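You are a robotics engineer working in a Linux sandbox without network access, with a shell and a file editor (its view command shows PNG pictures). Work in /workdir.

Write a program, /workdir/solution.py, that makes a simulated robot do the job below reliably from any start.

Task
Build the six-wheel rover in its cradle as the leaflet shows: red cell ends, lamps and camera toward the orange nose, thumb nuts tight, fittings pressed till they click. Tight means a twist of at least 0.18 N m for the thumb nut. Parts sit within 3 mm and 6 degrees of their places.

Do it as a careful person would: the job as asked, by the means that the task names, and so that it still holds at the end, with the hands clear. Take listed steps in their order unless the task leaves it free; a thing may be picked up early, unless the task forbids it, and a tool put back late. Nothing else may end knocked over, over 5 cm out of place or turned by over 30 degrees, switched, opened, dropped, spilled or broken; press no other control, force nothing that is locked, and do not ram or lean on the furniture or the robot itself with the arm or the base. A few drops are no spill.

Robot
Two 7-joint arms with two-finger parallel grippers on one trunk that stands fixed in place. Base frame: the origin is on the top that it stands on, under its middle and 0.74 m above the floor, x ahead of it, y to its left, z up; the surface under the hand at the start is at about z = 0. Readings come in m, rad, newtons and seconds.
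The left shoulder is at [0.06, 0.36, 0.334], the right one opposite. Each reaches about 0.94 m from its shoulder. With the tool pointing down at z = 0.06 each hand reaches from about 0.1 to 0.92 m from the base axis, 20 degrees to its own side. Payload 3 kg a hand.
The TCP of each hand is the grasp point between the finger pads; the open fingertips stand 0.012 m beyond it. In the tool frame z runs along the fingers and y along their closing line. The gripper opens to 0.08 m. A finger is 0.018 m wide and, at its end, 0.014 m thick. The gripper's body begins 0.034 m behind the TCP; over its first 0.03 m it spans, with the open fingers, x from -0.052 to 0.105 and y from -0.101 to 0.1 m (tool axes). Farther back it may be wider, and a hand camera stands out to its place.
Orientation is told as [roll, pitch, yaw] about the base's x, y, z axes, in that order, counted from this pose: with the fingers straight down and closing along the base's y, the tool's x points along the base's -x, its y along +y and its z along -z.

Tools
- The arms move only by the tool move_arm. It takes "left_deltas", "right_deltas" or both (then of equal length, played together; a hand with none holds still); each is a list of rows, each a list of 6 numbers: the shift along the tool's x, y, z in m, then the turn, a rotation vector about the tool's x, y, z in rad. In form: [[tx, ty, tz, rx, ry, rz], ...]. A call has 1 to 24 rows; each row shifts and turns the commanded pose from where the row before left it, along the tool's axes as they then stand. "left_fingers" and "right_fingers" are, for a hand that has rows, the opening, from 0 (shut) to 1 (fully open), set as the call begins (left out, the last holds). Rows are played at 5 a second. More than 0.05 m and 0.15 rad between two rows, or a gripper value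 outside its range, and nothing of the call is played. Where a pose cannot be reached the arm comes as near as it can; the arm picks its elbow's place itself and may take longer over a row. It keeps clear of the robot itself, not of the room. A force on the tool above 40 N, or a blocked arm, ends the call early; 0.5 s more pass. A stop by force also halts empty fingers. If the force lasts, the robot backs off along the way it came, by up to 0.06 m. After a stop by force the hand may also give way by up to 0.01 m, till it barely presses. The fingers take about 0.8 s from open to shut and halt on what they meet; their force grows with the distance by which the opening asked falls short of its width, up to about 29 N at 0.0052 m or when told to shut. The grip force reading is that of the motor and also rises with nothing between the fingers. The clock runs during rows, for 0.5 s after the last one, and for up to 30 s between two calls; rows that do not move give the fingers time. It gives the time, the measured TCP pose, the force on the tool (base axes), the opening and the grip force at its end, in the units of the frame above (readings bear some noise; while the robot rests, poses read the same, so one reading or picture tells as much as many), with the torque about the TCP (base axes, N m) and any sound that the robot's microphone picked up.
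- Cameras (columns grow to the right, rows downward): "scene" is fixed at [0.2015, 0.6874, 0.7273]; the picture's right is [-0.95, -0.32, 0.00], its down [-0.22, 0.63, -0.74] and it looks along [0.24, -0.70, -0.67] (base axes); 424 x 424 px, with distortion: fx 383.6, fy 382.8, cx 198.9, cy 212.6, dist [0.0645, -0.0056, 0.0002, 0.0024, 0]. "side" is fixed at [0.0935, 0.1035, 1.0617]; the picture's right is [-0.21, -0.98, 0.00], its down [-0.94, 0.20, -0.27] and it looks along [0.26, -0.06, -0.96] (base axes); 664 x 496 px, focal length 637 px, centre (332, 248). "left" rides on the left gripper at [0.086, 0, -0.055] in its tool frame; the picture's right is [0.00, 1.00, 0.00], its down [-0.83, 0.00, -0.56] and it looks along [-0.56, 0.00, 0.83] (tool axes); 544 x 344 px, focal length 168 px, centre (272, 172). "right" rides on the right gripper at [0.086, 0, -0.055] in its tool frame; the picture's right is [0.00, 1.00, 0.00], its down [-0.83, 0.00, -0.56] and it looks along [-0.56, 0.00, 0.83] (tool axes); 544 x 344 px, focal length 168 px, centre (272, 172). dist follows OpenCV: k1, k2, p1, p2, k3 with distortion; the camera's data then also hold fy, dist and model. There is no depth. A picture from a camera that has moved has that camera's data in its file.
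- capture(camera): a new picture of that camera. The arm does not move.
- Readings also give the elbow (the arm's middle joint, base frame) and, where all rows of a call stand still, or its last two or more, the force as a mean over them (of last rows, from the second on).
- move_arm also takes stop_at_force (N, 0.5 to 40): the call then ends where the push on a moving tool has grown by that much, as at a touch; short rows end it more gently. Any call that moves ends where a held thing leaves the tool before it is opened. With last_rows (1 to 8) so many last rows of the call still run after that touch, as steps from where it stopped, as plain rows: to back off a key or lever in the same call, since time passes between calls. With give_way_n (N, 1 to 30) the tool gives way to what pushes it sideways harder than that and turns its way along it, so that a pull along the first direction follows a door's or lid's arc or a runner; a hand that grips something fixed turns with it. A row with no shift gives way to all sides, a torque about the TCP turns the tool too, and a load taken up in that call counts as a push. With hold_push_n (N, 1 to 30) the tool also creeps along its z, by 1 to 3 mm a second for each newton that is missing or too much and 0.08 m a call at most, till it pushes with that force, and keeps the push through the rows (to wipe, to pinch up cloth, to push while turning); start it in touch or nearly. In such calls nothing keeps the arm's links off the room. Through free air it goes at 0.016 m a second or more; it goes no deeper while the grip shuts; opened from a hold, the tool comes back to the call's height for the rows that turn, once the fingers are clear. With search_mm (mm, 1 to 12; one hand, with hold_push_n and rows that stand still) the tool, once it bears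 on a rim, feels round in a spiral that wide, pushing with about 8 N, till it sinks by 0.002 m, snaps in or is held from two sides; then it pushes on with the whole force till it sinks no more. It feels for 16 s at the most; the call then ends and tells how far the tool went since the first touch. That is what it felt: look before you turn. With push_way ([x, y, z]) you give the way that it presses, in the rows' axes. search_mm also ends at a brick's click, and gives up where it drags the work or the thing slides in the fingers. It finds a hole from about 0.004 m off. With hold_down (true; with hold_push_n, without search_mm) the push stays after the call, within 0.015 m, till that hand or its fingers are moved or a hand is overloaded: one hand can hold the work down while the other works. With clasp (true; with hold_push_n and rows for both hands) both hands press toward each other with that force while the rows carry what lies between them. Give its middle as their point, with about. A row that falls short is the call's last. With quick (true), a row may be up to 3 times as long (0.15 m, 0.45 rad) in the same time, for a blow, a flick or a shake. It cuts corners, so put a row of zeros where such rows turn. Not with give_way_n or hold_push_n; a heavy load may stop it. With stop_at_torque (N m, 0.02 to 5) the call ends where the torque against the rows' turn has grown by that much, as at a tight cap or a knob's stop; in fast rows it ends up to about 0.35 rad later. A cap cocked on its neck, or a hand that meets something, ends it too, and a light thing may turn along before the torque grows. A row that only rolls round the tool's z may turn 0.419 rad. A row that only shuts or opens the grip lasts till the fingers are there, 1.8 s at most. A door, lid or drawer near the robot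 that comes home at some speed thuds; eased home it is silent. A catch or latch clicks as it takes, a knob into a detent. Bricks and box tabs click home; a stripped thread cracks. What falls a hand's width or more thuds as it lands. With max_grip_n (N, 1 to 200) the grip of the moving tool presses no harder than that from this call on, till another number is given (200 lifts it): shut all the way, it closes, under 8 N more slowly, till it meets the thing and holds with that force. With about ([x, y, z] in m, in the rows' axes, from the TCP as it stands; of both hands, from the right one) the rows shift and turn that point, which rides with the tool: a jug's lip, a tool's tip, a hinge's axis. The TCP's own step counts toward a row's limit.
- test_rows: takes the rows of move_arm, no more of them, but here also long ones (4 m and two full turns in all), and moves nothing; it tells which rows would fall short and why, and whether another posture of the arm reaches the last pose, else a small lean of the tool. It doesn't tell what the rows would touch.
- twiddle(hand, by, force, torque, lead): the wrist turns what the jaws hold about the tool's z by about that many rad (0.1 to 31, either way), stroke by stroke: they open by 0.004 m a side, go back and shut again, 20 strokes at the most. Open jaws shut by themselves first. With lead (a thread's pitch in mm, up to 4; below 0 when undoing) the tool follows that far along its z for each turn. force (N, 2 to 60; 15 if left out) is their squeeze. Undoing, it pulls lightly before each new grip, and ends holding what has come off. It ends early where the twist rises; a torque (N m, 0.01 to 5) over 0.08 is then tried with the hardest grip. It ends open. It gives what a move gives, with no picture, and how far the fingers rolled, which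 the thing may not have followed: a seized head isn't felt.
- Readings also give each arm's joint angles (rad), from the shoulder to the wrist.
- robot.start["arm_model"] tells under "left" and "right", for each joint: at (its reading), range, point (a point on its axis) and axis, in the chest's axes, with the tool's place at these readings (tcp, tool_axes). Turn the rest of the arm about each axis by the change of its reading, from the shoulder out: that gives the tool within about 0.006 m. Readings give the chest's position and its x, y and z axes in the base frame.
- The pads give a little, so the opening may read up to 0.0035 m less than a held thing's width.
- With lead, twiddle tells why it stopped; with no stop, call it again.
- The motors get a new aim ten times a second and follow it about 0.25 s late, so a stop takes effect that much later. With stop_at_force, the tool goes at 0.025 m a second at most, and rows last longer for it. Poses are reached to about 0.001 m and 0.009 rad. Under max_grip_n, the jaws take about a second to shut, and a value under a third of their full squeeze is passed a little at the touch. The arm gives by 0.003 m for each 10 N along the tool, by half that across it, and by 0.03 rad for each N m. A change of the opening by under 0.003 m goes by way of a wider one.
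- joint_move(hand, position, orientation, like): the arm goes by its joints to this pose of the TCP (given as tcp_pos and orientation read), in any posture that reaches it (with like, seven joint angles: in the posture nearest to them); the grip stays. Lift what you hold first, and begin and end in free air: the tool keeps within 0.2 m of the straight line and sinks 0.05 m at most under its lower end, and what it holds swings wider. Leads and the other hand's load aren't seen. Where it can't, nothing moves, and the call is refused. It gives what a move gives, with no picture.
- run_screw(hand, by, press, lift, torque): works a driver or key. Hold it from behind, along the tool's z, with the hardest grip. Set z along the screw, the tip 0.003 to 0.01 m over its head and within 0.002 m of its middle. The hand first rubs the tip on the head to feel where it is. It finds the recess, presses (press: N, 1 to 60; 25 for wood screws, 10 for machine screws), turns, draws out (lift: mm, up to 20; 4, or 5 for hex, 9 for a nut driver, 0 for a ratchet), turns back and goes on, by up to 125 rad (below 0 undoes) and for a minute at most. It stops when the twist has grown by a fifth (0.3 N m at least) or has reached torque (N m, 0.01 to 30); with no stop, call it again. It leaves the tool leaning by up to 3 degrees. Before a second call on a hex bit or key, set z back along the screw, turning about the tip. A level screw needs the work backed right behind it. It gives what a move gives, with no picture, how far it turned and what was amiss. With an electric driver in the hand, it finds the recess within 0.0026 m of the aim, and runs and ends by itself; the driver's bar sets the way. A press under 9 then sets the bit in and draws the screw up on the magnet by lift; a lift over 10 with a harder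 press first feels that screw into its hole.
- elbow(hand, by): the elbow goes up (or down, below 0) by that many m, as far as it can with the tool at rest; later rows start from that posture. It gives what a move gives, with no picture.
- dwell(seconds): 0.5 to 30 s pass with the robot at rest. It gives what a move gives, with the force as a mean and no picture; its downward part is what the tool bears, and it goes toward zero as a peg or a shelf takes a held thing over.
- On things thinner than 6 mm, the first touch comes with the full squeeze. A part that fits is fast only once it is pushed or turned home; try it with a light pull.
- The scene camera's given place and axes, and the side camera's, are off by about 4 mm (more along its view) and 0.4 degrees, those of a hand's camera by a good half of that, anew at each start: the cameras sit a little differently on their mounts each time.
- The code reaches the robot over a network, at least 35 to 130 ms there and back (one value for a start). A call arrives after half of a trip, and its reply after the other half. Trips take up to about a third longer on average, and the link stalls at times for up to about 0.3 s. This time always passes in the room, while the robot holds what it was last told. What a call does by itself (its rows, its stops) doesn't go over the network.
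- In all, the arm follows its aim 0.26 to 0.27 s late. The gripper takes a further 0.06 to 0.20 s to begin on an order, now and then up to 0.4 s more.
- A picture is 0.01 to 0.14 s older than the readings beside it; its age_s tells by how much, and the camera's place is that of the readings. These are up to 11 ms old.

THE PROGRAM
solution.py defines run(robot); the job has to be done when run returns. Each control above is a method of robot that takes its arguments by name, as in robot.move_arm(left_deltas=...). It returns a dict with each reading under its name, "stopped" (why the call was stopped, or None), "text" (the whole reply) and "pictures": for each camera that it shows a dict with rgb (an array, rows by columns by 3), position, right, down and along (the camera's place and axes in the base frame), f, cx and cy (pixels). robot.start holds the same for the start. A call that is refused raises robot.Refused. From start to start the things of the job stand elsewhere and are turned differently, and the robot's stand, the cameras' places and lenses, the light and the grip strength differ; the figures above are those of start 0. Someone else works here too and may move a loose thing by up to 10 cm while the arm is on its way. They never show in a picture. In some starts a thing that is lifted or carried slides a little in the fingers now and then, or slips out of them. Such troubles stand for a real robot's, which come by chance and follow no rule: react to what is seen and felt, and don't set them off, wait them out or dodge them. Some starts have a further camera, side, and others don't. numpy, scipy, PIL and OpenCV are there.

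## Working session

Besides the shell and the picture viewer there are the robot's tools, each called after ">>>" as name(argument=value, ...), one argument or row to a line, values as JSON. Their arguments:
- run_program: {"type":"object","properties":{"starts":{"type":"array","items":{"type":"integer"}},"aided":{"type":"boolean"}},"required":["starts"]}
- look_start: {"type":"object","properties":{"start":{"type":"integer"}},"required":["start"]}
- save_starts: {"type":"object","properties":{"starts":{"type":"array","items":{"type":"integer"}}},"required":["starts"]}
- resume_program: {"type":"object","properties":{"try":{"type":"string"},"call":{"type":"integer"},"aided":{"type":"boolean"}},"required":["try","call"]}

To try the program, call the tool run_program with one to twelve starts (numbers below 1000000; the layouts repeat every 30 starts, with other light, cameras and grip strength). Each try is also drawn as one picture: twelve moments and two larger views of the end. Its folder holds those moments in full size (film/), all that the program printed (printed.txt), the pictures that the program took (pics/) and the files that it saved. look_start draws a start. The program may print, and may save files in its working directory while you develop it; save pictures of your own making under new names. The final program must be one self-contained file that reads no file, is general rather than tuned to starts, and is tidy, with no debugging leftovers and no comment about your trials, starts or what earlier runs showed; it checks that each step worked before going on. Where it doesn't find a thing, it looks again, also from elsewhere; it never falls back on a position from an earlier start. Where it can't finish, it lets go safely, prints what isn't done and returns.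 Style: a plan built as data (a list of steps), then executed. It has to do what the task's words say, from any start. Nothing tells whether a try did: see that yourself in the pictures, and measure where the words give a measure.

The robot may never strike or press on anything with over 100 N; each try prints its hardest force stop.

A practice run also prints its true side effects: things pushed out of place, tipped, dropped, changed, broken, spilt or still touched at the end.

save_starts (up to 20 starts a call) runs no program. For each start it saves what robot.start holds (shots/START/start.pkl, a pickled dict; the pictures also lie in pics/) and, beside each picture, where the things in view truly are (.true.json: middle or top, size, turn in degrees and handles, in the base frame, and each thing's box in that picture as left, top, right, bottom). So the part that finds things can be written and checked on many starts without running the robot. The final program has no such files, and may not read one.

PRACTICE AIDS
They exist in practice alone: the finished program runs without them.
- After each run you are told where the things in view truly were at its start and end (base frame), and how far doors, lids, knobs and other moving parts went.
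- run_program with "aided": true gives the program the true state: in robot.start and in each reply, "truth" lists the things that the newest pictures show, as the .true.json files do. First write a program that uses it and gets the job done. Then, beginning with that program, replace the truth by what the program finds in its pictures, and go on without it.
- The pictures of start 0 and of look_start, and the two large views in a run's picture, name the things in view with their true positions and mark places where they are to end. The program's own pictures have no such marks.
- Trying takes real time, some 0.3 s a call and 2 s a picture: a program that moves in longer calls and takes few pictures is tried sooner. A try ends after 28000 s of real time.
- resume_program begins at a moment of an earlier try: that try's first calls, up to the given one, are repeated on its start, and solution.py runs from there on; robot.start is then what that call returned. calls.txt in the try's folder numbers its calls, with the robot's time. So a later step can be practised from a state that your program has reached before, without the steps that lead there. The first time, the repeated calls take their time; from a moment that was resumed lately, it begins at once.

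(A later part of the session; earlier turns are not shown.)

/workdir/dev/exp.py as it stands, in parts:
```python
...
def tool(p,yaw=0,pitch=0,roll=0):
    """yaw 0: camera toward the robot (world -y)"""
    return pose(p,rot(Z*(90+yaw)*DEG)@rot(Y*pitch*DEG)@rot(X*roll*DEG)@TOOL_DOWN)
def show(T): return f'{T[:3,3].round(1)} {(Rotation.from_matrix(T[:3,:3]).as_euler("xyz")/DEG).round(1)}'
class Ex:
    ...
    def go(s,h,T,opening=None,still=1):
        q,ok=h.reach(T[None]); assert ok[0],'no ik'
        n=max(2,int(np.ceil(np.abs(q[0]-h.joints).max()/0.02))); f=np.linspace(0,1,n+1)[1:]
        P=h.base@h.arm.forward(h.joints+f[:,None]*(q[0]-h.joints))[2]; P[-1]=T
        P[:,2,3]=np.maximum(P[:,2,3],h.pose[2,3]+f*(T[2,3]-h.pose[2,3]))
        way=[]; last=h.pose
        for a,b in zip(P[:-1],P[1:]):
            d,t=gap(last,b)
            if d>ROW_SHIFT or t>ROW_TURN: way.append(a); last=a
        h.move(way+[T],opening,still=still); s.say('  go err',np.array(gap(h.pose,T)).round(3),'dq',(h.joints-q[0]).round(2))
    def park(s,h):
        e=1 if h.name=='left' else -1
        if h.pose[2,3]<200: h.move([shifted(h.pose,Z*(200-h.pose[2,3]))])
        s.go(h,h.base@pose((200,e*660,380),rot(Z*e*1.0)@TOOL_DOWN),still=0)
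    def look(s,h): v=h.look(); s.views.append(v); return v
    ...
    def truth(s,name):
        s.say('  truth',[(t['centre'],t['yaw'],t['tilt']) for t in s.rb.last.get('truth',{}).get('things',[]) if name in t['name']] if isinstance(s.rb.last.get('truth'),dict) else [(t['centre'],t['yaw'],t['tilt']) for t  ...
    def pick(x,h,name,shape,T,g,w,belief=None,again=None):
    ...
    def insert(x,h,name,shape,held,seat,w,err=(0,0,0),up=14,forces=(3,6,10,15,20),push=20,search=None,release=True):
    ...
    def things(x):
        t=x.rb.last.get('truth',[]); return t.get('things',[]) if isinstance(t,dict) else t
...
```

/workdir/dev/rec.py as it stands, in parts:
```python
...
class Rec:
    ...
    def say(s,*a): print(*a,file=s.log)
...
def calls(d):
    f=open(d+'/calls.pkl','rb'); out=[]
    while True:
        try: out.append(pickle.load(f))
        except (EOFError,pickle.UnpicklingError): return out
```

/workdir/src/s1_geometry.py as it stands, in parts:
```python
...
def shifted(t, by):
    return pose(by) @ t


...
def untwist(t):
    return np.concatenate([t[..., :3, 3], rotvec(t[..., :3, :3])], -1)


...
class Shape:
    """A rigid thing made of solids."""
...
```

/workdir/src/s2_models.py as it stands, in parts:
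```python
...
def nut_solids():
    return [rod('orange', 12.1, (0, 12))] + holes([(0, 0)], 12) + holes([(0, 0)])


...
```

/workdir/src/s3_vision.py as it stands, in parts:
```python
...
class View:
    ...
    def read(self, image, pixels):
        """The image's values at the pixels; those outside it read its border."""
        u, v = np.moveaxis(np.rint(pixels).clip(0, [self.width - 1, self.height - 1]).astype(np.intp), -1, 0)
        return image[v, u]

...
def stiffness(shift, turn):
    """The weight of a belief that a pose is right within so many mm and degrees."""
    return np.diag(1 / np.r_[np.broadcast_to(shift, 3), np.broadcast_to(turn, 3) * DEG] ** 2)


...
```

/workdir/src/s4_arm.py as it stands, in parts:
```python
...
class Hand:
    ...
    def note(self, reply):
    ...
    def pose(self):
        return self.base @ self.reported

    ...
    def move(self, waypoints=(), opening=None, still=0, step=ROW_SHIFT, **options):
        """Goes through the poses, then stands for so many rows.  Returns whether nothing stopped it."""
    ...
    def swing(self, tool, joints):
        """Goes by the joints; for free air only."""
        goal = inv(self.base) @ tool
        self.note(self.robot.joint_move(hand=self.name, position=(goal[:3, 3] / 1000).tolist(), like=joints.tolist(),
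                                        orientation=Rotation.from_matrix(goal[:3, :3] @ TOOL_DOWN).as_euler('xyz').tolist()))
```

```bash
cd /workdir/dev; export OMP_NUM_THREADS=1; python3 - <<'E'
from rec import calls
import numpy as np
for run in ('015','017'):
  C=calls(f'/workdir/runs/{run}_start11')
  for i,(name,kw,r) in enumerate(C[1:]):
    if name=='capture': continue
    h=kw.get('hand') or ('left' if 'left_deltas' in kw else 'right')
    n=len(kw.get(h+'_deltas',[]))
    if n>6 or name!='move_arm': print(run,i+1,h,n,r[h+'_joint angles'],np.round(np.array(r[h+'_elbow'])*1000))
E
grep -n "joint_move" ../runs/008_start11/calls.txt | head -30 | tr '\n' ' '
```

```text
015 1 left 7 [0.045, -0.112, 0.36, 2.77, 0.087, 0.482, -1.297] [103. 330. 658.]
015 6 left 13 [-0.045, -0.026, 0.433, 2.707, 0.08, 0.546, 0.314] [126. 325. 651.]
015 8 left 13 [-0.066, 0.098, 0.428, 2.517, -0.075, 0.536, -0.887] [168. 334. 641.]
015 18 left 16 [0.168, -0.237, 0.447, 2.896, 0.248, 0.48, -2.766] [ 53. 325. 658.]
015 30 left 24 [0.56, 0.339, 0.607, 2.276, -0.183, 0.627, 1.295] [180. 231. 608.]
015 33 left 22 [0.098, 0.344, 1.075, 2.295, -0.593, 0.597, -1.012] [197. 276. 616.]
015 43 left 10 [-0.066, 0.302, 0.871, 2.328, -0.393, 0.641, -0.461] [210. 306. 620.]
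015 54 left 24 [-0.44, 0.686, 1.272, 2.332, -0.953, 0.834, -3.079] [292. 380. 563.]
015 60 left 24 [-2.005, 0.421, 2.016, 2.337, -0.674, 1.536, -1.55] [ 84. 480. 636.]
015 61 left 24 [-2.831, 1.45, 2.288, 2.496, -0.908, 1.887, 0.787] [-213.  513.  428.]
015 63 right 14 [-0.513, -0.052, 0.691, 2.728, 0.086, 0.545, 0.103] [ 128. -334.  653.]
015 65 right 24 [-0.276, -0.133, 0.468, 2.674, 0.063, 0.738, -3.313] [ 101. -333.  657.]
015 76 right 24 [0.323, 0.265, 0.538, 2.342, -0.267, 0.565, 0.948] [ 189. -269.  623.]
015 92 right 11 [0.396, -0.082, 0.702, 2.717, 0.115, 0.485, -0.136] [  74. -296.  655.]
015 129 right 8 [0.464, 0.389, 0.442, 2.377, -0.436, 0.431, -0.288] [ 214. -241.  598.]
015 138 right 22 [-0.787, -0.752, -0.291, 2.601, -0.201, 1.279, 0.061] [ -70. -264.  616.]
015 139 left 19 [-1.717, 1.058, 1.576, 2.597, -1.278, 1.14, 0.808] [103. 642. 489.]
017 1 left 20 [-1.731, 0.565, 1.576, 2.642, -0.92, 0.738, 1.66] [116. 541. 600.]
017 11 left 8 [-2.368, 0.199, 2.855, 2.793, -0.136, 0.674, 2.073] [ 87. 367. 660.]
017 16 left 13 [-2.211, -0.026, 2.836, 2.838, 0.105, 0.295, 2.073] [132. 306. 649.]
017 19 left 0 [-1.456, -0.084, 2.131, 2.817, 0.298, 0.309, -0.326] [122. 283. 646.]
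017 21 left 0 [-1.07, -0.314, 1.878, 2.752, 0.822, 0.442, -0.503] [ 70. 218. 629.]
017 23 left 0 [-1.326, -0.115, 2.046, 2.813, 0.377, 0.321, -2.628] [110. 271. 642.]
017 27 left 24 [-2.552, 0.782, 2.173, 2.449, -0.73, 1.815, -0.202] [-59. 521. 594.]
017 28 left 12 [-2.833, 1.475, 2.288, 2.498, -0.911, 1.89, 0.812] [-213.  514.  420.]
017 29 right 24 [0.421, -0.209, 0.182, 2.831, 0.079, 0.52, -1.042] [  66. -343.  661.]
017 40 right 13 [0.361, -0.07, 0.571, 2.601, 0.099, 0.599, 0.846] [  92. -304.  655.]
017 56 right 14 [0.195, 0.044, 0.284, 2.386, -0.024, 0.717, -1.073] [ 146. -320.  645.]
017 78 right 11 [0.096, -0.038, 0.29, 2.679, 0.023, 0.497, -0.038] [ 124. -330.  652.]
017 88 right 11 [0.335, -0.126, 0.497, 2.433, 0.072, 0.826, -0.787] [  76. -311.  657.]
1:1 2.0 s joint_move 2:2 3.6 s joint_move 5:5 6.3 s joint_move 8:8 13.5 s joint_move 11:11 21.7 s joint_move 14:14 25.6 s joint_move 17:17 28.6 s joint_move 20:20 32.3 s joint_move 23:23 35.8 s joint_move 26:26 38.4 s joint_move 29:29 42.4 s joint_move 30:30 44.7 s joint_move 33:33 48.9 s joint_move 36:36 51.5 s joint_move 39:39 54.6 s joint_move 42:42 58.5 s joint_move 45:45 61.9 s joint_move 48:48 66.1 s joint_move 51:51 69.0 s joint_move 54:54 71.9 s joint_move 57:57 74.4 s joint_move 60:60 77.4 s joint_move 61:61 79.7 s joint_move 
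```

```bash
cd /workdir; python3 - <<'E'
s=open('dev/exp.py').read()
i=s.index("        n=max(2,int(np.ceil"); j=s.index("    def park")
s=s[:i]+"""        if opening is not None and abs(opening-h.opening)>3: h.move(opening=opening,still=1)
        h.swing(T,q[0]); s.say('  go err',np.array(gap(h.pose,T)).round(3),'dq',(h.joints-q[0]).round(2))
"""+s[j:]
open('dev/exp.py','w').write(s)
E
cat > solution.py <<'E'
import sys; sys.path.insert(0,'/workdir/dev')
from exp import *
def run(robot):
    x=Ex(robot,'/workdir/runs/010_start11'); L,R=x.H['left'],x.H['right']; P=x.P
    nut=Shape(nut_solids()); T=pose((-322,114,10),rot(Z*60*DEG)); seat=pose((-96,0,DECK_TOP),rot(Z*0*DEG)); g=inv(T)@tool((-322,114,24),60)
    x.go(L,tool((-300,114,250),60))
    held=x.pick(L,'nut',nut,T,g,25,stiffness((5,5,0.3),(1,1,0.01))); x.insert(L,'nut',nut,held,seat,25,up=18,forces=(3,),push=5,release=False)
    print('calls',x.rb.n)
    for k in range(3):
        L.note(x.rb.twiddle(hand='left',by=15,torque=0.25,lead=1.5,force=15)); x.say(show(L.pose),L.torque); x.look(L); x.truth('nut')
    L.move([shifted(L.pose,Z*100)]); x.look(L)
    for p,yaw,pitch in (((60,-27,300),0,0),((-100,-27,250),150,0),((100,0,250),-120,-40)):
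        x.go(L,tool(p,yaw,pitch))
    x.park(L); print('calls',x.rb.n)
    x.go(R,tool((0,0,250)))
    for p in ((-310,-140,60),(-310,-170,60),(-310,-200,60),(-200,-200,60),(-150,-290,60),(50,-250,60),(50,-290,60),(50,-220,60)):
        for yaw in (0,90,-90):
            r=x.rb.test_rows(right_deltas=[(untwist(inv(a)@b)/[1000,1000,1000,1,1,1]).tolist() for a,b in zip([R.pose,tool(np.add(p,(0,100,150)),yaw)],[tool(np.add(p,(0,100,150)),yaw),tool(p,yaw)])])
            x.say(p,yaw,r['text'],[k for k in r if k!='text'] if p==(-310,-140,60) else '')
E
```

```text
(no output)
```

>>> resume_program(
  try="016_start11",
  call=241,
  aided=true,
)

```text
start 11: the program ran to its end; ended at 562 s after 57 calls; force stops 0; side effects: none; picture: runs/018_start11/film.png
truly, at the start (base frame, m): rover deck middle [0.482, 0.014, 0.036], turned -85.0 degrees; sample canister middle [0.364, -0.159, 0.027], turned -131.0 degrees; green cell middle [0.509, 0.178, 0.019], turned 23.0 degrees; green cell middle [0.588, 0.371, 0.009], turned 144.0 degrees; yellow wheel unit middle [0.313, 0.253, 0.039], turned -90.0 degrees; yellow wheel unit middle [0.258, 0.376, 0.039], turned -103.0 degrees; yellow wheel unit middle [0.233, 0.276, 0.039], turned 49.0 degrees; blue wheel unit middle [0.259, -0.296, 0.039], turned 148.0 degrees; blue wheel unit middle [0.259, -0.142, 0.039], turned -150.0 degrees; blue wheel unit middle [0.425, -0.3, 0.039], turned 107.0 degrees; headlamp bar middle [0.252, -0.004, 0.019], turned -115.0 degrees; rear bumper middle [0.418, 0.214, 0.018], turned -3.0 degrees; thumb nut middle [0.464, 0.372, 0.017], turned -13.0 degrees; thumb nut middle [0.351, 0.399, 0.017], turned -7.0 degrees; camera mast middle [0.5, -0.13, 0.055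], turned -90.0 degrees; rover camera middle [0.445, -0.204, 0.021], turned -157.0 degrees
truly, at the end (base frame, m): rover deck middle [0.349, 0.05, 0.08], turned -90.0 degrees; sample canister middle [0.364, -0.16, 0.027], turned -131.0 degrees; yellow wheel unit middle [0.313, 0.253, 0.039], turned -90.0 degrees; yellow wheel unit middle [0.259, 0.38, 0.039], turned -103.0 degrees; yellow wheel unit middle [0.236, 0.279, 0.039], turned 49.0 degrees; blue wheel unit middle [0.255, -0.294, 0.039], turned 148.0 degrees; blue wheel unit middle [0.398, -0.02, 0.048], turned -90.0 degrees; blue wheel unit middle [0.397, 0.05, 0.048], turned -90.0 degrees; headlamp bar middle [0.351, -0.078, 0.057], turned -89.0 degrees; rear bumper middle [0.349, 0.178, 0.056], turned -90.0 degrees; thumb nut middle [0.349, 0.146, 0.074], turned -90.0 degrees; thumb nut middle [0.351, 0.399, 0.017], turned -7.0 degrees; camera mast middle [0.5, -0.131, 0.055], turned -89.0 degrees; rover camera middle [0.445, -0.204, 0.021], turned -157.0 degrees; radio dish middle [0.553, -0.347, 0.023], turned 90.0 degrees; whip aerial middle [0.495, 0.272, 0.049], turned -90.0 degrees
calls 20
calls 32
```

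```bash
cd /workdir; cat runs/018*/log.txt | grep -v " pic \|^left_\|^right_\|^chest\|[0-9] test " | cut -c1-420
```

```text
#1 t=343.1 joint_move  -> [464.8, 349.2, 250.3] F [0.5, -0.2, 0.0] op 0.0 
  go err [0.49 0.  ] dq [ 0.01 -0.   -0.01  0.   -0.01  0.    0.01]
#2 t=344.7 move_arm left=1 f=1.0 -> [464.9, 349.2, 250.5] F [0.2, 0.7, -0.7] op 79.7 
#3 t=345.9 joint_move  -> [465.1, 371.7, 144.5] F [0.0, 0.3, 0.2] op 79.7 
  go err [0.58 0.  ] dq [ 0.04 -0.   -0.04 -0.   -0.   -0.    0.  ]
#5 t=347.4 move_arm left=4 -> [464.4, 372.5, 73.6] F [-0.9, 0.7, -0.1] op 79.7 
  fit nut [-323.2  113.9   10.1] [ 0.4  0.1 60. ] sup 0.95 moved [-0.66  0.98  0.09  0.42  0.07  0.  ]
#7 t=349.0 move_arm left=2 f=0.438 -> [464.3, 371.7, 48.7] F [0.9, 0.2, -0.1] op 34.6 
#8 t=350.6 move_arm left=1 stop_at_force=8 -> [465.0, 372.4, 23.9] F [-0.1, 0.2, 0.0] op 34.6 
  at grasp [ 0.08 -0.39  0.19 -0.01 -0.    0.  ]
#9 t=351.6 move_arm left=1 f=0.0 -> [464.9, 372.4, 23.8] F [0.5, -0.4, 0.5] op 24.1 
#11 t=353.3 move_arm left=5 -> [464.6, 372.5, 134.5] F [-0.1, -0.2, -1.1] op 24.1 
  fit held [-323.7  114.7  122.1] [ 0.8  0.3 60. ] sup 0.70 moved [0.4  0.91 1.53 0.4  0.23 0.  ]
#13 t=355.2 joint_move  -> [349.2, 145.4, 159.2] F [-0.4, -1.3, -0.1] op 24.1 
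  go err [0.6  0.01] dq [-0.01  0.    0.01 -0.    0.01  0.   -0.01]
#14 t=356.6 move_arm left=4 -> [349.6, 146.3, 111.3] F [0.6, 0.8, -0.2] op 24.1 
#16 t=357.7 move_arm left=2 -> [349.5, 146.2, 96.4] F [0.4, -0.1, 0.7] op 24.1 
  hover [-96.2   0.2  84.2] [ 0.2 -0.2  0. ]
#18 t=359.0 move_arm left=7 stop_at_force=3 -> [349.1, 146.8, 92.7] F [0.1, 0.0, 0.7] op 24.1 stopped in row 3 (left hand): force
  part [-0.8 -0.2 13.5] [ 0.2 -0.2  0. ]
#19 t=360.6 move_arm left=5 hold_push_n=5 push_way=[-0.001, 0.001, 1.0] -> [350.0, 145.8, 87.7] F [1.5, -2.1, 0.6] op 24.1 
  part [0.1 0.6 8.5] [0.1 0.4 0. ] tq [ 0.05 -0.05 -0.01]
#21 t=414.5 twiddle by=15 torque=0.25 lead=1.5 force=15 -> [349.4, 145.6, 85.0] F [0.0, 0.3, 0.3] op 37.9 fingers rolled: 14.992 | strokes: 6
[-95.8  -0.9  85. ] [-179.5   -0.2  130.6] [ 0.01 -0.03 -0.02]
  truth [([0.349, 0.146, 0.078], 146.0, 0), ([0.351, 0.399, 0.017], -7.0, 0)]
#23 t=478.3 twiddle by=15 torque=0.25 lead=1.5 force=15 -> [349.4, 145.9, 83.8] F [-1.1, 0.0, 0.6] op 37.9 fingers rolled: 14.992 | strokes: 7
[-96.1  -0.9  83.8] [-179.1   -0.6  170.7] [ 0.   -0.04 -0.  ]
  truth [([0.349, 0.146, 0.075], 6.0, 0), ([0.351, 0.399, 0.017], -7.0, 0)]
#25 t=535.8 twiddle by=15 torque=0.25 lead=1.5 force=15 -> [349.5, 145.9, 83.7] F [0.8, -0.7, 0.5] op 37.8 fingers rolled: 14.992 | strokes: 6
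[-96.1  -0.8  83.7] [-179.9    1.4   31.2] [-0.    0.02 -0.02]
  truth [([0.349, 0.146, 0.074], -90.0, 0), ([0.351, 0.399, 0.017], -7.0, 0)]
#27 t=537.6 move_arm left=3 -> [348.7, 145.2, 184.7] F [0.0, -0.5, -0.3] op 37.8 
#29 t=544.6 joint_move  -> [322.8, -10.0, 299.8] F [0.2, -0.4, -0.2] op 37.8 
  go err [0.31 0.  ] dq [-0.02 -0.    0.02  0.    0.01 -0.   -0.  ]
#30 t=550.7 joint_move  -> [323.4, 149.9, 250.0] F [0.1, -0.7, -0.4] op 37.8 
  go err [0.06 0.01] dq [ 0.04 -0.   -0.04  0.   -0.03 -0.    0.03]
#31 t=552.9 joint_move  -> [349.7, -50.7, 249.8] F [-0.2, -0.4, 0.3] op 37.8 
  go err [0.6 0. ] dq [-0.02  0.    0.02 -0.    0.    0.   -0.  ]
#32 t=556.8 joint_move  -> [199.8, 660.3, 379.5] F [0.0, 0.1, 0.4] op 37.8 
  go err [0.62 0.  ] dq [ 0.03 -0.   -0.03  0.   -0.02 -0.    0.02]
#33 t=560.4 joint_move  -> [350.4, 50.2, 249.7] F [0.5, 0.9, 0.3] op 31.8 
  go err [0.61 0.  ] dq [-0.2   0.    0.2  -0.    0.    0.   -0.01]
(-310, -140, 60) 0 right hand would fall short: row 2 (row 2: the arm would meet the other arm; short by 0.18 m and 0.0 rad; no clear posture reaches the last pose from here) ['stopped', 'right hand would fall short', 'truth', 'pictures']
(-310, -140, 60) 90 right hand would fall short: row 2 (row 2: the arm would meet the other arm; short by 0.18 m and 0.0 rad; no clear posture reaches the last pose from here) ['stopped', 'right hand would fall short', 'truth', 'pictures']
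(-310, -140, 60) -90 right hand would fall short: row 1, 2 (row 1: the arm would meet the other arm; short by 0.085 m and 0.419 rad; no clear posture reaches the last pose from here) ['stopped', 'right hand would fall short', 'truth', 'pictures']
(-310, -170, 60) 0 right hand would fall short: row 1, 2 (row 1: the arm would meet the other arm; short by 0.023 m and 0.0 rad; no clear posture reaches the last pose from here) 
(-310, -170, 60) 90 right hand would fall short: row 1, 2 (row 1: the arm would meet the other arm; short by 0.059 m and 0.297 rad; no clear posture reaches the last pose from here) 
(-310, -170, 60) -90 right hand would fall short: row 1, 2 (row 1: the arm would meet the other arm; short by 0.098 m and 0.489 rad; no clear posture reaches the last pose from here) 
(-310, -200, 60) 0 right hand would fall short: row 1, 2 (row 1: the arm would meet the other arm; short by 0.079 m and 0.0 rad; no clear posture reaches the last pose from here) 
(-310, -200, 60) 90 right hand would fall short: row 1, 2 (row 1: the arm would meet the other arm; short by 0.116 m and 0.559 rad; no clear posture reaches the last pose from here) 
(-310, -200, 60) -90 right hand would fall short: row 1, 2 (row 1: the arm would meet the other arm; short by 0.107 m and 0.524 rad; no clear posture reaches the last pose from here) 
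(-200, -200, 60) 0 right hand would fall short: row 2 (row 2: the arm would meet the other arm; short by 0.133 m and 0.0 rad; no clear posture reaches the last pose from here) 
(-200, -200, 60) 90 right hand would fall short: row 1, 2 (row 1: the arm would meet the other arm; short by 0.016 m and 0.105 rad; no clear posture reaches the last pose from here; it does with the tool turned by [0.367, 0.367, 0.0] rad about the base axes) 
(-200, -200, 60) -90 right hand would fall short: row 1, 2 (row 1: the arm would meet the other arm; short by 0.038 m and 0.262 rad; no clear posture reaches the last pose from here; it does with the tool turned by [0.367, 0.367, 0.0] rad about the base axes) 
(-150, -290, 60) 0 right hand would fall short: row 1, 2 (row 1: the arm would meet the other arm; short by 0.039 m and 0.0 rad; no clear posture reaches the last pose from here) 
(-150, -290, 60) 90 right hand would fall short: row 2 (row 2: the arm would meet the other arm; short by 0.176 m and 0.0 rad; another posture of the arm reaches the last pose) 
(-150, -290, 60) -90 right hand would fall short: row 1, 2 (row 1: the arm would meet the robot's body; short by 0.044 m and 0.279 rad; no clear posture reaches the last pose from here; it does with the tool turned by [0.524, 0.0, 0.0] rad about the base axes) 
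(50, -250, 60) 0 right hand would fall short: row 2 (row 2: the arm would meet the robot's body; short by 0.029 m and 0.0 rad; no clear posture reaches the last pose from here; it does with the tool turned by [0.0, 0.262, 0.0] rad about the base axes) 
(50, -250, 60) 90 right hand would fall short: row 2 (row 2: the arm would meet the robot's body; short by 0.025 m and 0.0 rad; no clear posture reaches the last pose from here; it does with the tool turned by [0.0, 0.262, 0.0] rad about the base axes) 
(50, -250, 60) -90 right hand would fall short: row 2 (row 2: the arm would meet the robot's body; short by 0.128 m and 0.0 rad; no clear posture reaches the last pose from here; it does with the tool turned by [0.0, 0.262, 0.0] rad about the base axes) 
(50, -290, 60) 0 right hand would fall short: row 2 (row 2: the arm would meet the robot's body; short by 0.084 m and 0.0 rad; no clear posture reaches the last pose from here) 
(50, -290, 60) 90 right hand would fall short: row 2 (row 2: the arm would meet the robot's body; short by 0.078 m and 0.0 rad; no clear posture reaches the last pose from here) 
(50, -290, 60) -90 right hand would fall short: row 1, 2 (row 1: the arm would meet the robot's body; short by 0.003 m and 0.017 rad; no clear posture reaches the last pose from here) 
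(50, -220, 60) 0 every row is in reach 
(50, -220, 60) 90 every row is in reach 
(50, -220, 60) -90 right hand would fall short: row 2 (row 2: the arm would meet the robot's body; short by 0.076 m and 0.0 rad; another posture of the arm reaches the last pose) 
```

```bash
cd /workdir; sed -n '261,267p' runs/018*/calls.txt; cat > solution.py <<'E'
import sys; sys.path.insert(0,'/workdir/dev')
from exp import *
def run(robot):
    x=Ex(robot,'/workdir/runs/010_start11'); L,R=x.H['left'],x.H['right']; P=x.P
    for k in range(2):
        L.note(x.rb.twiddle(hand='left',by=10,torque=0.25,lead=1.25,force=30)); x.say(show(L.pose),L.torque); x.look(L); x.truth('nut')
    L.move(opening=0,still=1)
    for k in range(5):
        L.move([L.pose@pose(r=rot(Z*0.05))],still=3); x.say(show(L.pose),L.torque,L.joints[6])
        if L.torque[2]>0.3: break
    x.look(L); x.truth('nut'); x.say(x.rb.last['text'],x.things())
    L.move(opening=40,still=1); L.move([shifted(L.pose,Z*40)],still=1); x.look(L)
E
```

```text
261 360.7 s capture
262 414.5 s twiddle
263 414.5 s capture
264 478.3 s twiddle
265 478.4 s capture
266 535.8 s twiddle
267 535.9 s capture
```

>>> resume_program(
  try="018_start11",
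  call=265,
  aided=true,
)

```text
start 11: the program ran to its end; ended at 541 s after 14 calls; force stops 0; side effects: none; picture: runs/019_start11/film.png
truly, at the start (base frame, m): rover deck middle [0.482, 0.014, 0.036], turned -85.0 degrees; sample canister middle [0.364, -0.159, 0.027], turned -131.0 degrees; green cell middle [0.509, 0.178, 0.019], turned 23.0 degrees; green cell middle [0.588, 0.371, 0.009], turned 144.0 degrees; yellow wheel unit middle [0.313, 0.253, 0.039], turned -90.0 degrees; yellow wheel unit middle [0.258, 0.376, 0.039], turned -103.0 degrees; yellow wheel unit middle [0.233, 0.276, 0.039], turned 49.0 degrees; blue wheel unit middle [0.259, -0.296, 0.039], turned 148.0 degrees; blue wheel unit middle [0.259, -0.142, 0.039], turned -150.0 degrees; blue wheel unit middle [0.425, -0.3, 0.039], turned 107.0 degrees; headlamp bar middle [0.252, -0.004, 0.019], turned -115.0 degrees; rear bumper middle [0.418, 0.214, 0.018], turned -3.0 degrees; thumb nut middle [0.464, 0.372, 0.017], turned -13.0 degrees; thumb nut middle [0.351, 0.399, 0.017], turned -7.0 degrees; camera mast middle [0.5, -0.13, 0.055], turned -90.0 degrees; rover camera middle [0.445, -0.204, 0.021], turned -157.0 degrees
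truly, at the end (base frame, m): rover deck middle [0.349, 0.05, 0.08], turned -90.0 degrees; sample canister middle [0.364, -0.16, 0.027], turned -131.0 degrees; yellow wheel unit middle [0.313, 0.253, 0.039], turned -90.0 degrees; yellow wheel unit middle [0.259, 0.38, 0.039], turned -103.0 degrees; yellow wheel unit middle [0.236, 0.279, 0.039], turned 49.0 degrees; blue wheel unit middle [0.255, -0.294, 0.039], turned 148.0 degrees; blue wheel unit middle [0.397, -0.02, 0.048], turned -90.0 degrees; blue wheel unit middle [0.397, 0.05, 0.048], turned -90.0 degrees; headlamp bar middle [0.349, -0.078, 0.057], turned -89.0 degrees; rear bumper middle [0.35, 0.178, 0.056], turned -90.0 degrees; thumb nut middle [0.35, 0.146, 0.074], turned -106.0 degrees; thumb nut middle [0.351, 0.399, 0.017], turned -7.0 degrees; camera mast middle [0.5, -0.131, 0.055], turned -89.0 degrees; rover camera middle [0.445, -0.204, 0.021], turned -157.0 degrees; radio dish middle [0.553, -0.347, 0.023], turned 90.0 degrees; whip aerial middle [0.495, 0.272, 0.049], turned -90.0 degrees
```

```bash
cd /workdir; cat runs/019*/log.txt | grep -v " pic \|^left_\|^right_\|^chest\|[0-9] test " | cut -c1-420
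```

```text
#1 t=517.7 twiddle by=10 torque=0.25 lead=1.25 force=30 -> [349.2, 145.7, 82.7] F [0.2, -0.5, 0.1] op 38.1 fingers rolled: 7.941 | strokes: 5 | stopped: the twist at the wrist rose to the torque asked for
[-95.9  -1.1  82.7] [-179.3    0.4  129.4] [ 0.01  0.01 -0.  ]
  truth [([0.349, 0.146, 0.074], -96.0, 0), ([0.351, 0.399, 0.017], -7.0, 0)]
#3 t=530.1 twiddle by=10 torque=0.25 lead=1.25 force=30 -> [349.1, 145.6, 82.5] F [0.2, -0.6, 0.6] op 38.1 fingers rolled: 0.017 | strokes: 2 | stopped: the twist at the wrist rose to the torque asked for
[-95.8  -1.2  82.5] [-179.6    0.4  125.7] [0.02 0.03 0.  ]
  truth [([0.349, 0.146, 0.074], -99.0, 0), ([0.351, 0.399, 0.017], -7.0, 0)]
#5 t=531.4 move_arm left=1 f=0.0 -> [349.1, 145.6, 82.5] F [1.4, -0.3, 0.1] op 23.9 
#6 t=532.8 move_arm left=4 -> [349.2, 145.7, 82.5] F [0.6, 0.5, 0.3] op 23.5 
[-95.9  -1.1  82.5] [-179.7    0.4  123. ] [-0.05  0.2   0.13] -1.772
#7 t=534.2 move_arm left=4 -> [349.5, 145.8, 82.5] F [-0.4, 0.3, 1.3] op 23.5 
[-96.   -0.8  82.5] [-179.8    0.4  120.2] [-0.03  0.21  0.22] -1.815
#8 t=535.6 move_arm left=4 -> [349.7, 145.9, 82.5] F [1.8, -0.4, 0.2] op 23.5 
[-96.1  -0.6  82.5] [-179.8    0.4  117.4] [ 0.08 -0.21  0.12] -1.862
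#9 t=537.0 move_arm left=4 -> [349.7, 145.9, 82.4] F [1.3, -0.3, 0.0] op 23.6 
[-96.1  -0.6  82.4] [-179.9    0.3  114.6] [0.07 0.01 0.1 ] -1.908
#10 t=538.4 move_arm left=4 -> [349.5, 145.8, 82.5] F [-1.0, 0.1, 0.1] op 24.0 
[-96.   -0.8  82.5] [-179.8    0.6  111.4] [ 0.08 -0.32  0.19] -1.97
  truth [([0.35, 0.146, 0.074], -106.0, 0), ([0.351, 0.399, 0.017], -7.0, 0)]
taken [{'name': 'rover deck', 'centre': [0.349, 0.05, 0.08], 'size': [0.224, 0.094, 0.035], 'yaw': -90.0, 'tilt': 0, 'foot_top_z': [0.062, 0.097]}, {'name': 'sample canister', 'centre': [0.364, -0.16, 0.027], 'size': [0.025, 0.025, 0.033], 'yaw': -131.0, 'tilt': 0, 'foot_top_z': [0.01, 0.043]}, {'name': 'yellow wheel unit', 'centre': [0.313, 0.253, 0.039], 'size': [0.058, 0.049, 0.058], 'yaw': -90.0, 'tilt': 0, 'foot
#12 t=539.5 move_arm left=1 f=0.5 -> [349.6, 145.7, 82.4] F [0.4, 0.4, 0.2] op 39.9 
#13 t=540.6 move_arm left=2 -> [350.0, 145.3, 122.3] F [-0.3, -1.6, 1.0] op 39.9 
```

```bash
cd /workdir; ls; wc -l src/* dev/*; cat src/s1_geometry.py
```

```text
dev
pics
runs
shots
solution.py
src
start0
tools
v
      0 src/__pycache__
    241 src/s1_geometry.py
    130 src/s2_models.py
    182 src/s3_vision.py
    131 src/s4_arm.py
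      0 dev/__pycache__
     38 dev/ba.py
     35 dev/base.py
      0 dev/cal11.pkl
     49 dev/chassis.pkl
     85 dev/exp.py
     32 dev/fit_chassis.py
     51 dev/fit_parts.py
     42 dev/kin.py
    111 dev/mfit.py
     73 dev/off.py
     29 dev/rec.py
     16 dev/t10.py
     23 dev/t11.py
      5 dev/t12.py
      9 dev/t13.py
     19 dev/t14.py
     23 dev/t15.py
     14 dev/t16.py
     11 dev/t17.py
     11 dev/t18.py
     12 dev/t19.py
     15 dev/t2.py
     13 dev/t3.py
     20 dev/t4.py
     17 dev/t5.py
     23 dev/t6.py
     19 dev/t7.py
      4 dev/t8.py
     29 dev/t9.py
   1512 total
import itertools
from dataclasses import dataclass, field

import cv2
import numpy as np
from scipy import linalg, ndimage
from scipy.spatial import cKDTree
from scipy.spatial.transform import Rotation

# ======================================================================================
# Geometry.  Lengths are in mm, angles in rad, poses are 4 x 4 matrices.
# ======================================================================================

X, Y, Z = np.eye(3)
DEG = np.pi / 180
TOOL_DOWN = np.diag([-1.0, 1.0, -1.0])


def unit(v):
    v = np.asarray(v, float)
    return v / np.maximum(np.linalg.norm(v, axis=-1, keepdims=True), 1e-12)


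def rot(rotvec):
    return Rotation.from_rotvec(rotvec).as_matrix()


def rotvec(matrix):
    return Rotation.from_matrix(matrix).as_rotvec()


def pose(p=(0, 0, 0), r=np.eye(3)):
    p, r = np.asarray(p, float), np.asarray(r, float)
    out = np.zeros(np.broadcast_shapes(p.shape[:-1], r.shape[:-2]) + (4, 4))
    out[..., :3, :3], out[..., :3, 3], out[..., 3, 3] = r, p, 1
    return out


def inv(t):
    r = np.swapaxes(t[..., :3, :3], -1, -2)
    return pose(-(r @ t[..., :3, 3:])[..., 0], r)


def apply(t, points):
    return points @ np.swapaxes(t[..., :3, :3], -1, -2) + (t[:3, 3] if t.ndim == 2 else t[..., None, :3, 3])


def shifted(t, by):
    return pose(by) @ t


def twist(x):
    """The small motion given by a shift x[:3] and a rotation vector x[3:]."""
    return pose(x[..., :3], rot(x[..., 3:]))


def untwist(t):
    return np.concatenate([t[..., :3, 3], rotvec(t[..., :3, :3])], -1)


def gap(a, b):
    """Distance and angle between two poses."""
    x = untwist(inv(a) @ b)
    return np.linalg.norm(x[..., :3], axis=-1), np.linalg.norm(x[..., 3:], axis=-1)


def between(a, b, fractions):
    """Poses on the straight way from a to b."""
    f = np.asarray(fractions, float)[:, None]
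    turn = rotvec(a[:3, :3].T @ b[:3, :3])
    return pose(a[:3, 3] + f * (b[:3, 3] - a[:3, 3]), a[:3, :3] @ rot(f * turn))


def frame(z, y_hint):
    """Axes whose z is as given and whose y is as near to the hint as it can be."""
    z = unit(z)
    x = unit(np.cross(y_hint, z))
    return np.stack([x, np.cross(z, x), z], -1)


def sphere_points(n):
    k = np.arange(n) + 0.5
    z, a = 1 - 2 * k / n, k * np.pi * (3 - 5 ** 0.5)
    return np.stack([np.sqrt(1 - z * z) * np.cos(a), np.sqrt(1 - z * z) * np.sin(a), z], -1)


def ring(angles):
    return np.stack([np.cos(angles), np.sin(angles), np.zeros_like(angles)], -1)


@dataclass
class Solid:
    """A box (size: half edges) or a cone about its z (size: lower radius, upper radius, half length)."""
    colour: str
    place: np.ndarray
    size: np.ndarray
    is_round: bool = False
    sharp: bool = True      # its outline is exact enough to measure by

    def planes(self):
        a, b, h = self.size
        if self.is_round:
            n = ring(np.arange(16) * np.pi / 8) + Z * (a - b) / (2 * h)
            d = np.r_[h, h, (a + b) / 2 / np.linalg.norm(n, axis=1)]
            n = np.r_[[Z, -Z], unit(n)]
        else:
            n, d = np.tile([Z, -Z, X, -X, Y, -Y], (3, 1)), np.tile([h, h, a, a, b, b], 3)
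        n = n @ self.place[:3, :3].T
        return n, d + n @ self.place[:3, 3]

    def outline(self, eye, step):
        """Points and tangents on its edges, and on the contour seen from eye."""
        a, b, h = self.size
        lines, points, tangents = [], [], []
        if self.is_round:
            for r, z in ((a, -h), (b, h)):
                angles = np.linspace(0, 2 * np.pi, max(8, round(2 * np.pi * r / step)), endpoint=False)
                points.append(r * ring(angles) + z * Z)
                tangents.append(ring(angles + np.pi / 2))
            e = apply(inv(self.place), eye)
            cos = ((a + b) / 2 + (b - a) / (2 * h) * e[2]) / max(np.hypot(e[0], e[1]), 1e-6)
            for u in ring(np.arctan2(e[1], e[0]) + np.array([-1, 1]) * np.arccos(np.clip(cos, -1, 1))):
                lines.append((a * u - h * Z, b * u + h * Z))
        else:
            corners = np.array(list(itertools.product((-a, a), (-b, b), (-h, h))))
            lines = [(corners[i], corners[i | bit]) for i in range(8) for bit in (1, 2, 4) if not i & bit]
        for p, q in lines:
            length = np.linalg.norm(q - p)
            n = int(np.clip(round(length / step), length > 1.3, 40))
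            points.append(p + (np.arange(n)[:, None] + 0.5) / max(n, 1) * (q - p))
            tangents.append(np.tile(unit(q - p), (n, 1)))
        return apply(self.place, np.concatenate(points)), np.concatenate(tangents) @ self.place[:3, :3].T

    def surface(self, step):
        """Points on its faces with their normals and areas."""
        a, b, h = self.size
        out = []

        def cells(half):
            n = max(1, round(2 * half / step))
            return (np.arange(n) + 0.5) / n * 2 * half - half

        if self.is_round:
            slant = np.hypot(h, (a - b) / 2)
            for f in cells(slant) / slant:
                r = (a + b) / 2 + (b - a) / 2 * f
                n = max(6, round(2 * np.pi * r / step))
                u = ring(np.arange(n) * 2 * np.pi / n + 7 * f)
                out.append((r * u + f * h * Z, unit(u + Z * (a - b) / (2 * h)),
                            np.full(n, 4 * np.pi * r * slant / n / len(cells(slant)))))
            for r, side in ((a, -1), (b, 1)):
                n = max(1, round(np.pi * r * r / step ** 2))
                k = np.arange(n)
                disc = ring(k * 2.39996) * (r * np.sqrt((k + 0.5 * (n > 1)) / n))[:, None]
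                out.append((disc + side * h * Z, np.tile(side * Z, (n, 1)), np.full(n, np.pi * r * r / n)))
        else:
            for axis, side in itertools.product(range(3), (-1, 1)):
                spans = [[side * s] if i == axis else cells(s) for i, s in enumerate(self.size)]
                grid = np.array(list(itertools.product(*spans)))
                area = 4 * np.prod(self.size) / self.size[axis] / len(grid)
                out.append((grid, np.tile(side * np.eye(3)[axis], (len(grid), 1)), np.full(len(grid), area)))
        p, n, area = (np.concatenate(column) for column in zip(*out))
        return apply(self.place, p), n @ self.place[:3, :3].T, area


def box(colour, xs, ys, zs, sharp=True):
    """A box between the given bounds; a single number stands for minus to plus that much."""
    bounds = np.array([np.sort(b) if np.ndim(b) else (-b, b) for b in (xs, ys, zs)], float)
    return Solid(colour, pose(bounds.mean(1)), np.diff(bounds)[:, 0] / 2, False, sharp)


def rod(colour, radius, span, at=(0, 0), axis=2, sharp=True):
    """A cylinder, or with two radii a cone, along an axis; at gives its two other coordinates."""
    axes = np.roll(np.eye(3), 2 - axis, axis=1)
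    size = np.r_[np.broadcast_to(radius, 2), (span[1] - span[0]) / 2]
    return Solid(colour, pose(np.insert(np.array(at, float), axis, np.mean(span)), axes), size, True, sharp)


def moved(solids, t):
    return [Solid(s.colour, t @ s.place, s.size, s.is_round, s.sharp) for s in solids]


class Shape:
    """A rigid thing made of solids."""

    def __init__(self, solids):
        self.solids = solids
        self.normals, self.offsets = (np.array(c, np.float32) for c in zip(*(s.planes() for s in solids)))
        self.centres = np.array([s.place[:3, 3] for s in solids])
        self.radii = np.array([np.hypot(max(s.size[:2]), s.size[2]) * 1.03 if s.is_round
                               else np.linalg.norm(s.size) for s in solids])
        signs = np.array(list(itertools.product((-1, 1), repeat=3)))
        halves = [np.r_[[max(s.size[:2]) * 1.03] * 2, s.size[2]] if s.is_round else s.size for s in solids]
        self.corners = np.array([apply(s.place, signs * half) for s, half in zip(solids, halves)])
        self.cache = {}

    def cast(self, origins, rays):
        """First hit of each unit ray: its distance (inf if none), the solid (-1) and the normal there."""
        origins = np.broadcast_to(origins, rays.shape)
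        along = rays @ self.centres.T - (origins * rays).sum(1)[:, None]
        apart = ((origins ** 2).sum(1)[:, None] - 2 * origins @ self.centres.T + (self.centres ** 2).sum(1))
        ray, solid = np.nonzero((apart - along ** 2 < self.radii ** 2) & (along > -self.radii))
        normals = self.normals[solid]
        slope = np.einsum('nkj,nj->nk', normals, rays[ray].astype(np.float32))
        room = self.offsets[solid] - np.einsum('nkj,nj->nk', normals, origins[ray].astype(np.float32))
        t = room / np.where(np.abs(slope) < 1e-7, np.float32(1e-7), slope)
        entering = slope <= -1e-7
        entries = np.where(entering, t, -np.inf)
        face, entry = entries.argmax(1), entries.max(1)
        hit = np.nonzero((entry > 0) & (entry < np.where(entering, np.inf, t).min(1)))[0]
        hit = hit[np.argsort(-entry[hit])]
        depth, index, normal = np.full(len(rays), np.inf), np.full(len(rays), -1), np.zeros(rays.shape)
        depth[ray[hit]], index[ray[hit]], normal[ray[hit]] = entry[hit], solid[hit], normals[hit, face[hit]]
        return depth, index, normal

    def depth_inside(self, points):
        """How deep each point lies in the shape; below 0 outside."""
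        return np.max([(d - points @ n.T).min(1) for n, d in zip(self.normals, self.offsets)], 0)

    def outline(self, eye, step):
        parts = [(*s.outline(eye, step), i) for i, s in enumerate(self.solids) if s.sharp]
        return (np.concatenate([p for p, _, _ in parts]), np.concatenate([t for _, t, _ in parts]),
                np.concatenate([np.full(len(p), i) for p, _, i in parts]))

    def surface(self, step):
        """Outer surface samples: points, normals, areas and the solids they lie on."""
        if ('surface', step) not in self.cache:
            parts = [s.surface(step) for s in self.solids]
            owner = np.concatenate([np.full(len(p[0]), i) for i, p in enumerate(parts)])
            p, n, area = (np.concatenate(column) for column in zip(*parts))
            outer = self.depth_inside(p + 0.05 * n) < 0
            self.cache['surface', step] = p[outer], n[outer], area[outer], owner[outer]
        return self.cache['surface', step]

    def cloud(self, step):
        """Points that cover its faces and edges, for keeping clear of it."""
        if ('cloud', step) not in self.cache:
            edges = np.concatenate([s.outline(1e3 * X, step)[0] for s in self.solids])
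            points = np.r_[edges[self.depth_inside(edges) < 0.2], self.surface(step * 1.5)[0]]
            self.cache['cloud', step] = points
        return self.cache['cloud', step]wc: src/__pycache__: Is a directory
wc: dev/__pycache__: Is a directory
```

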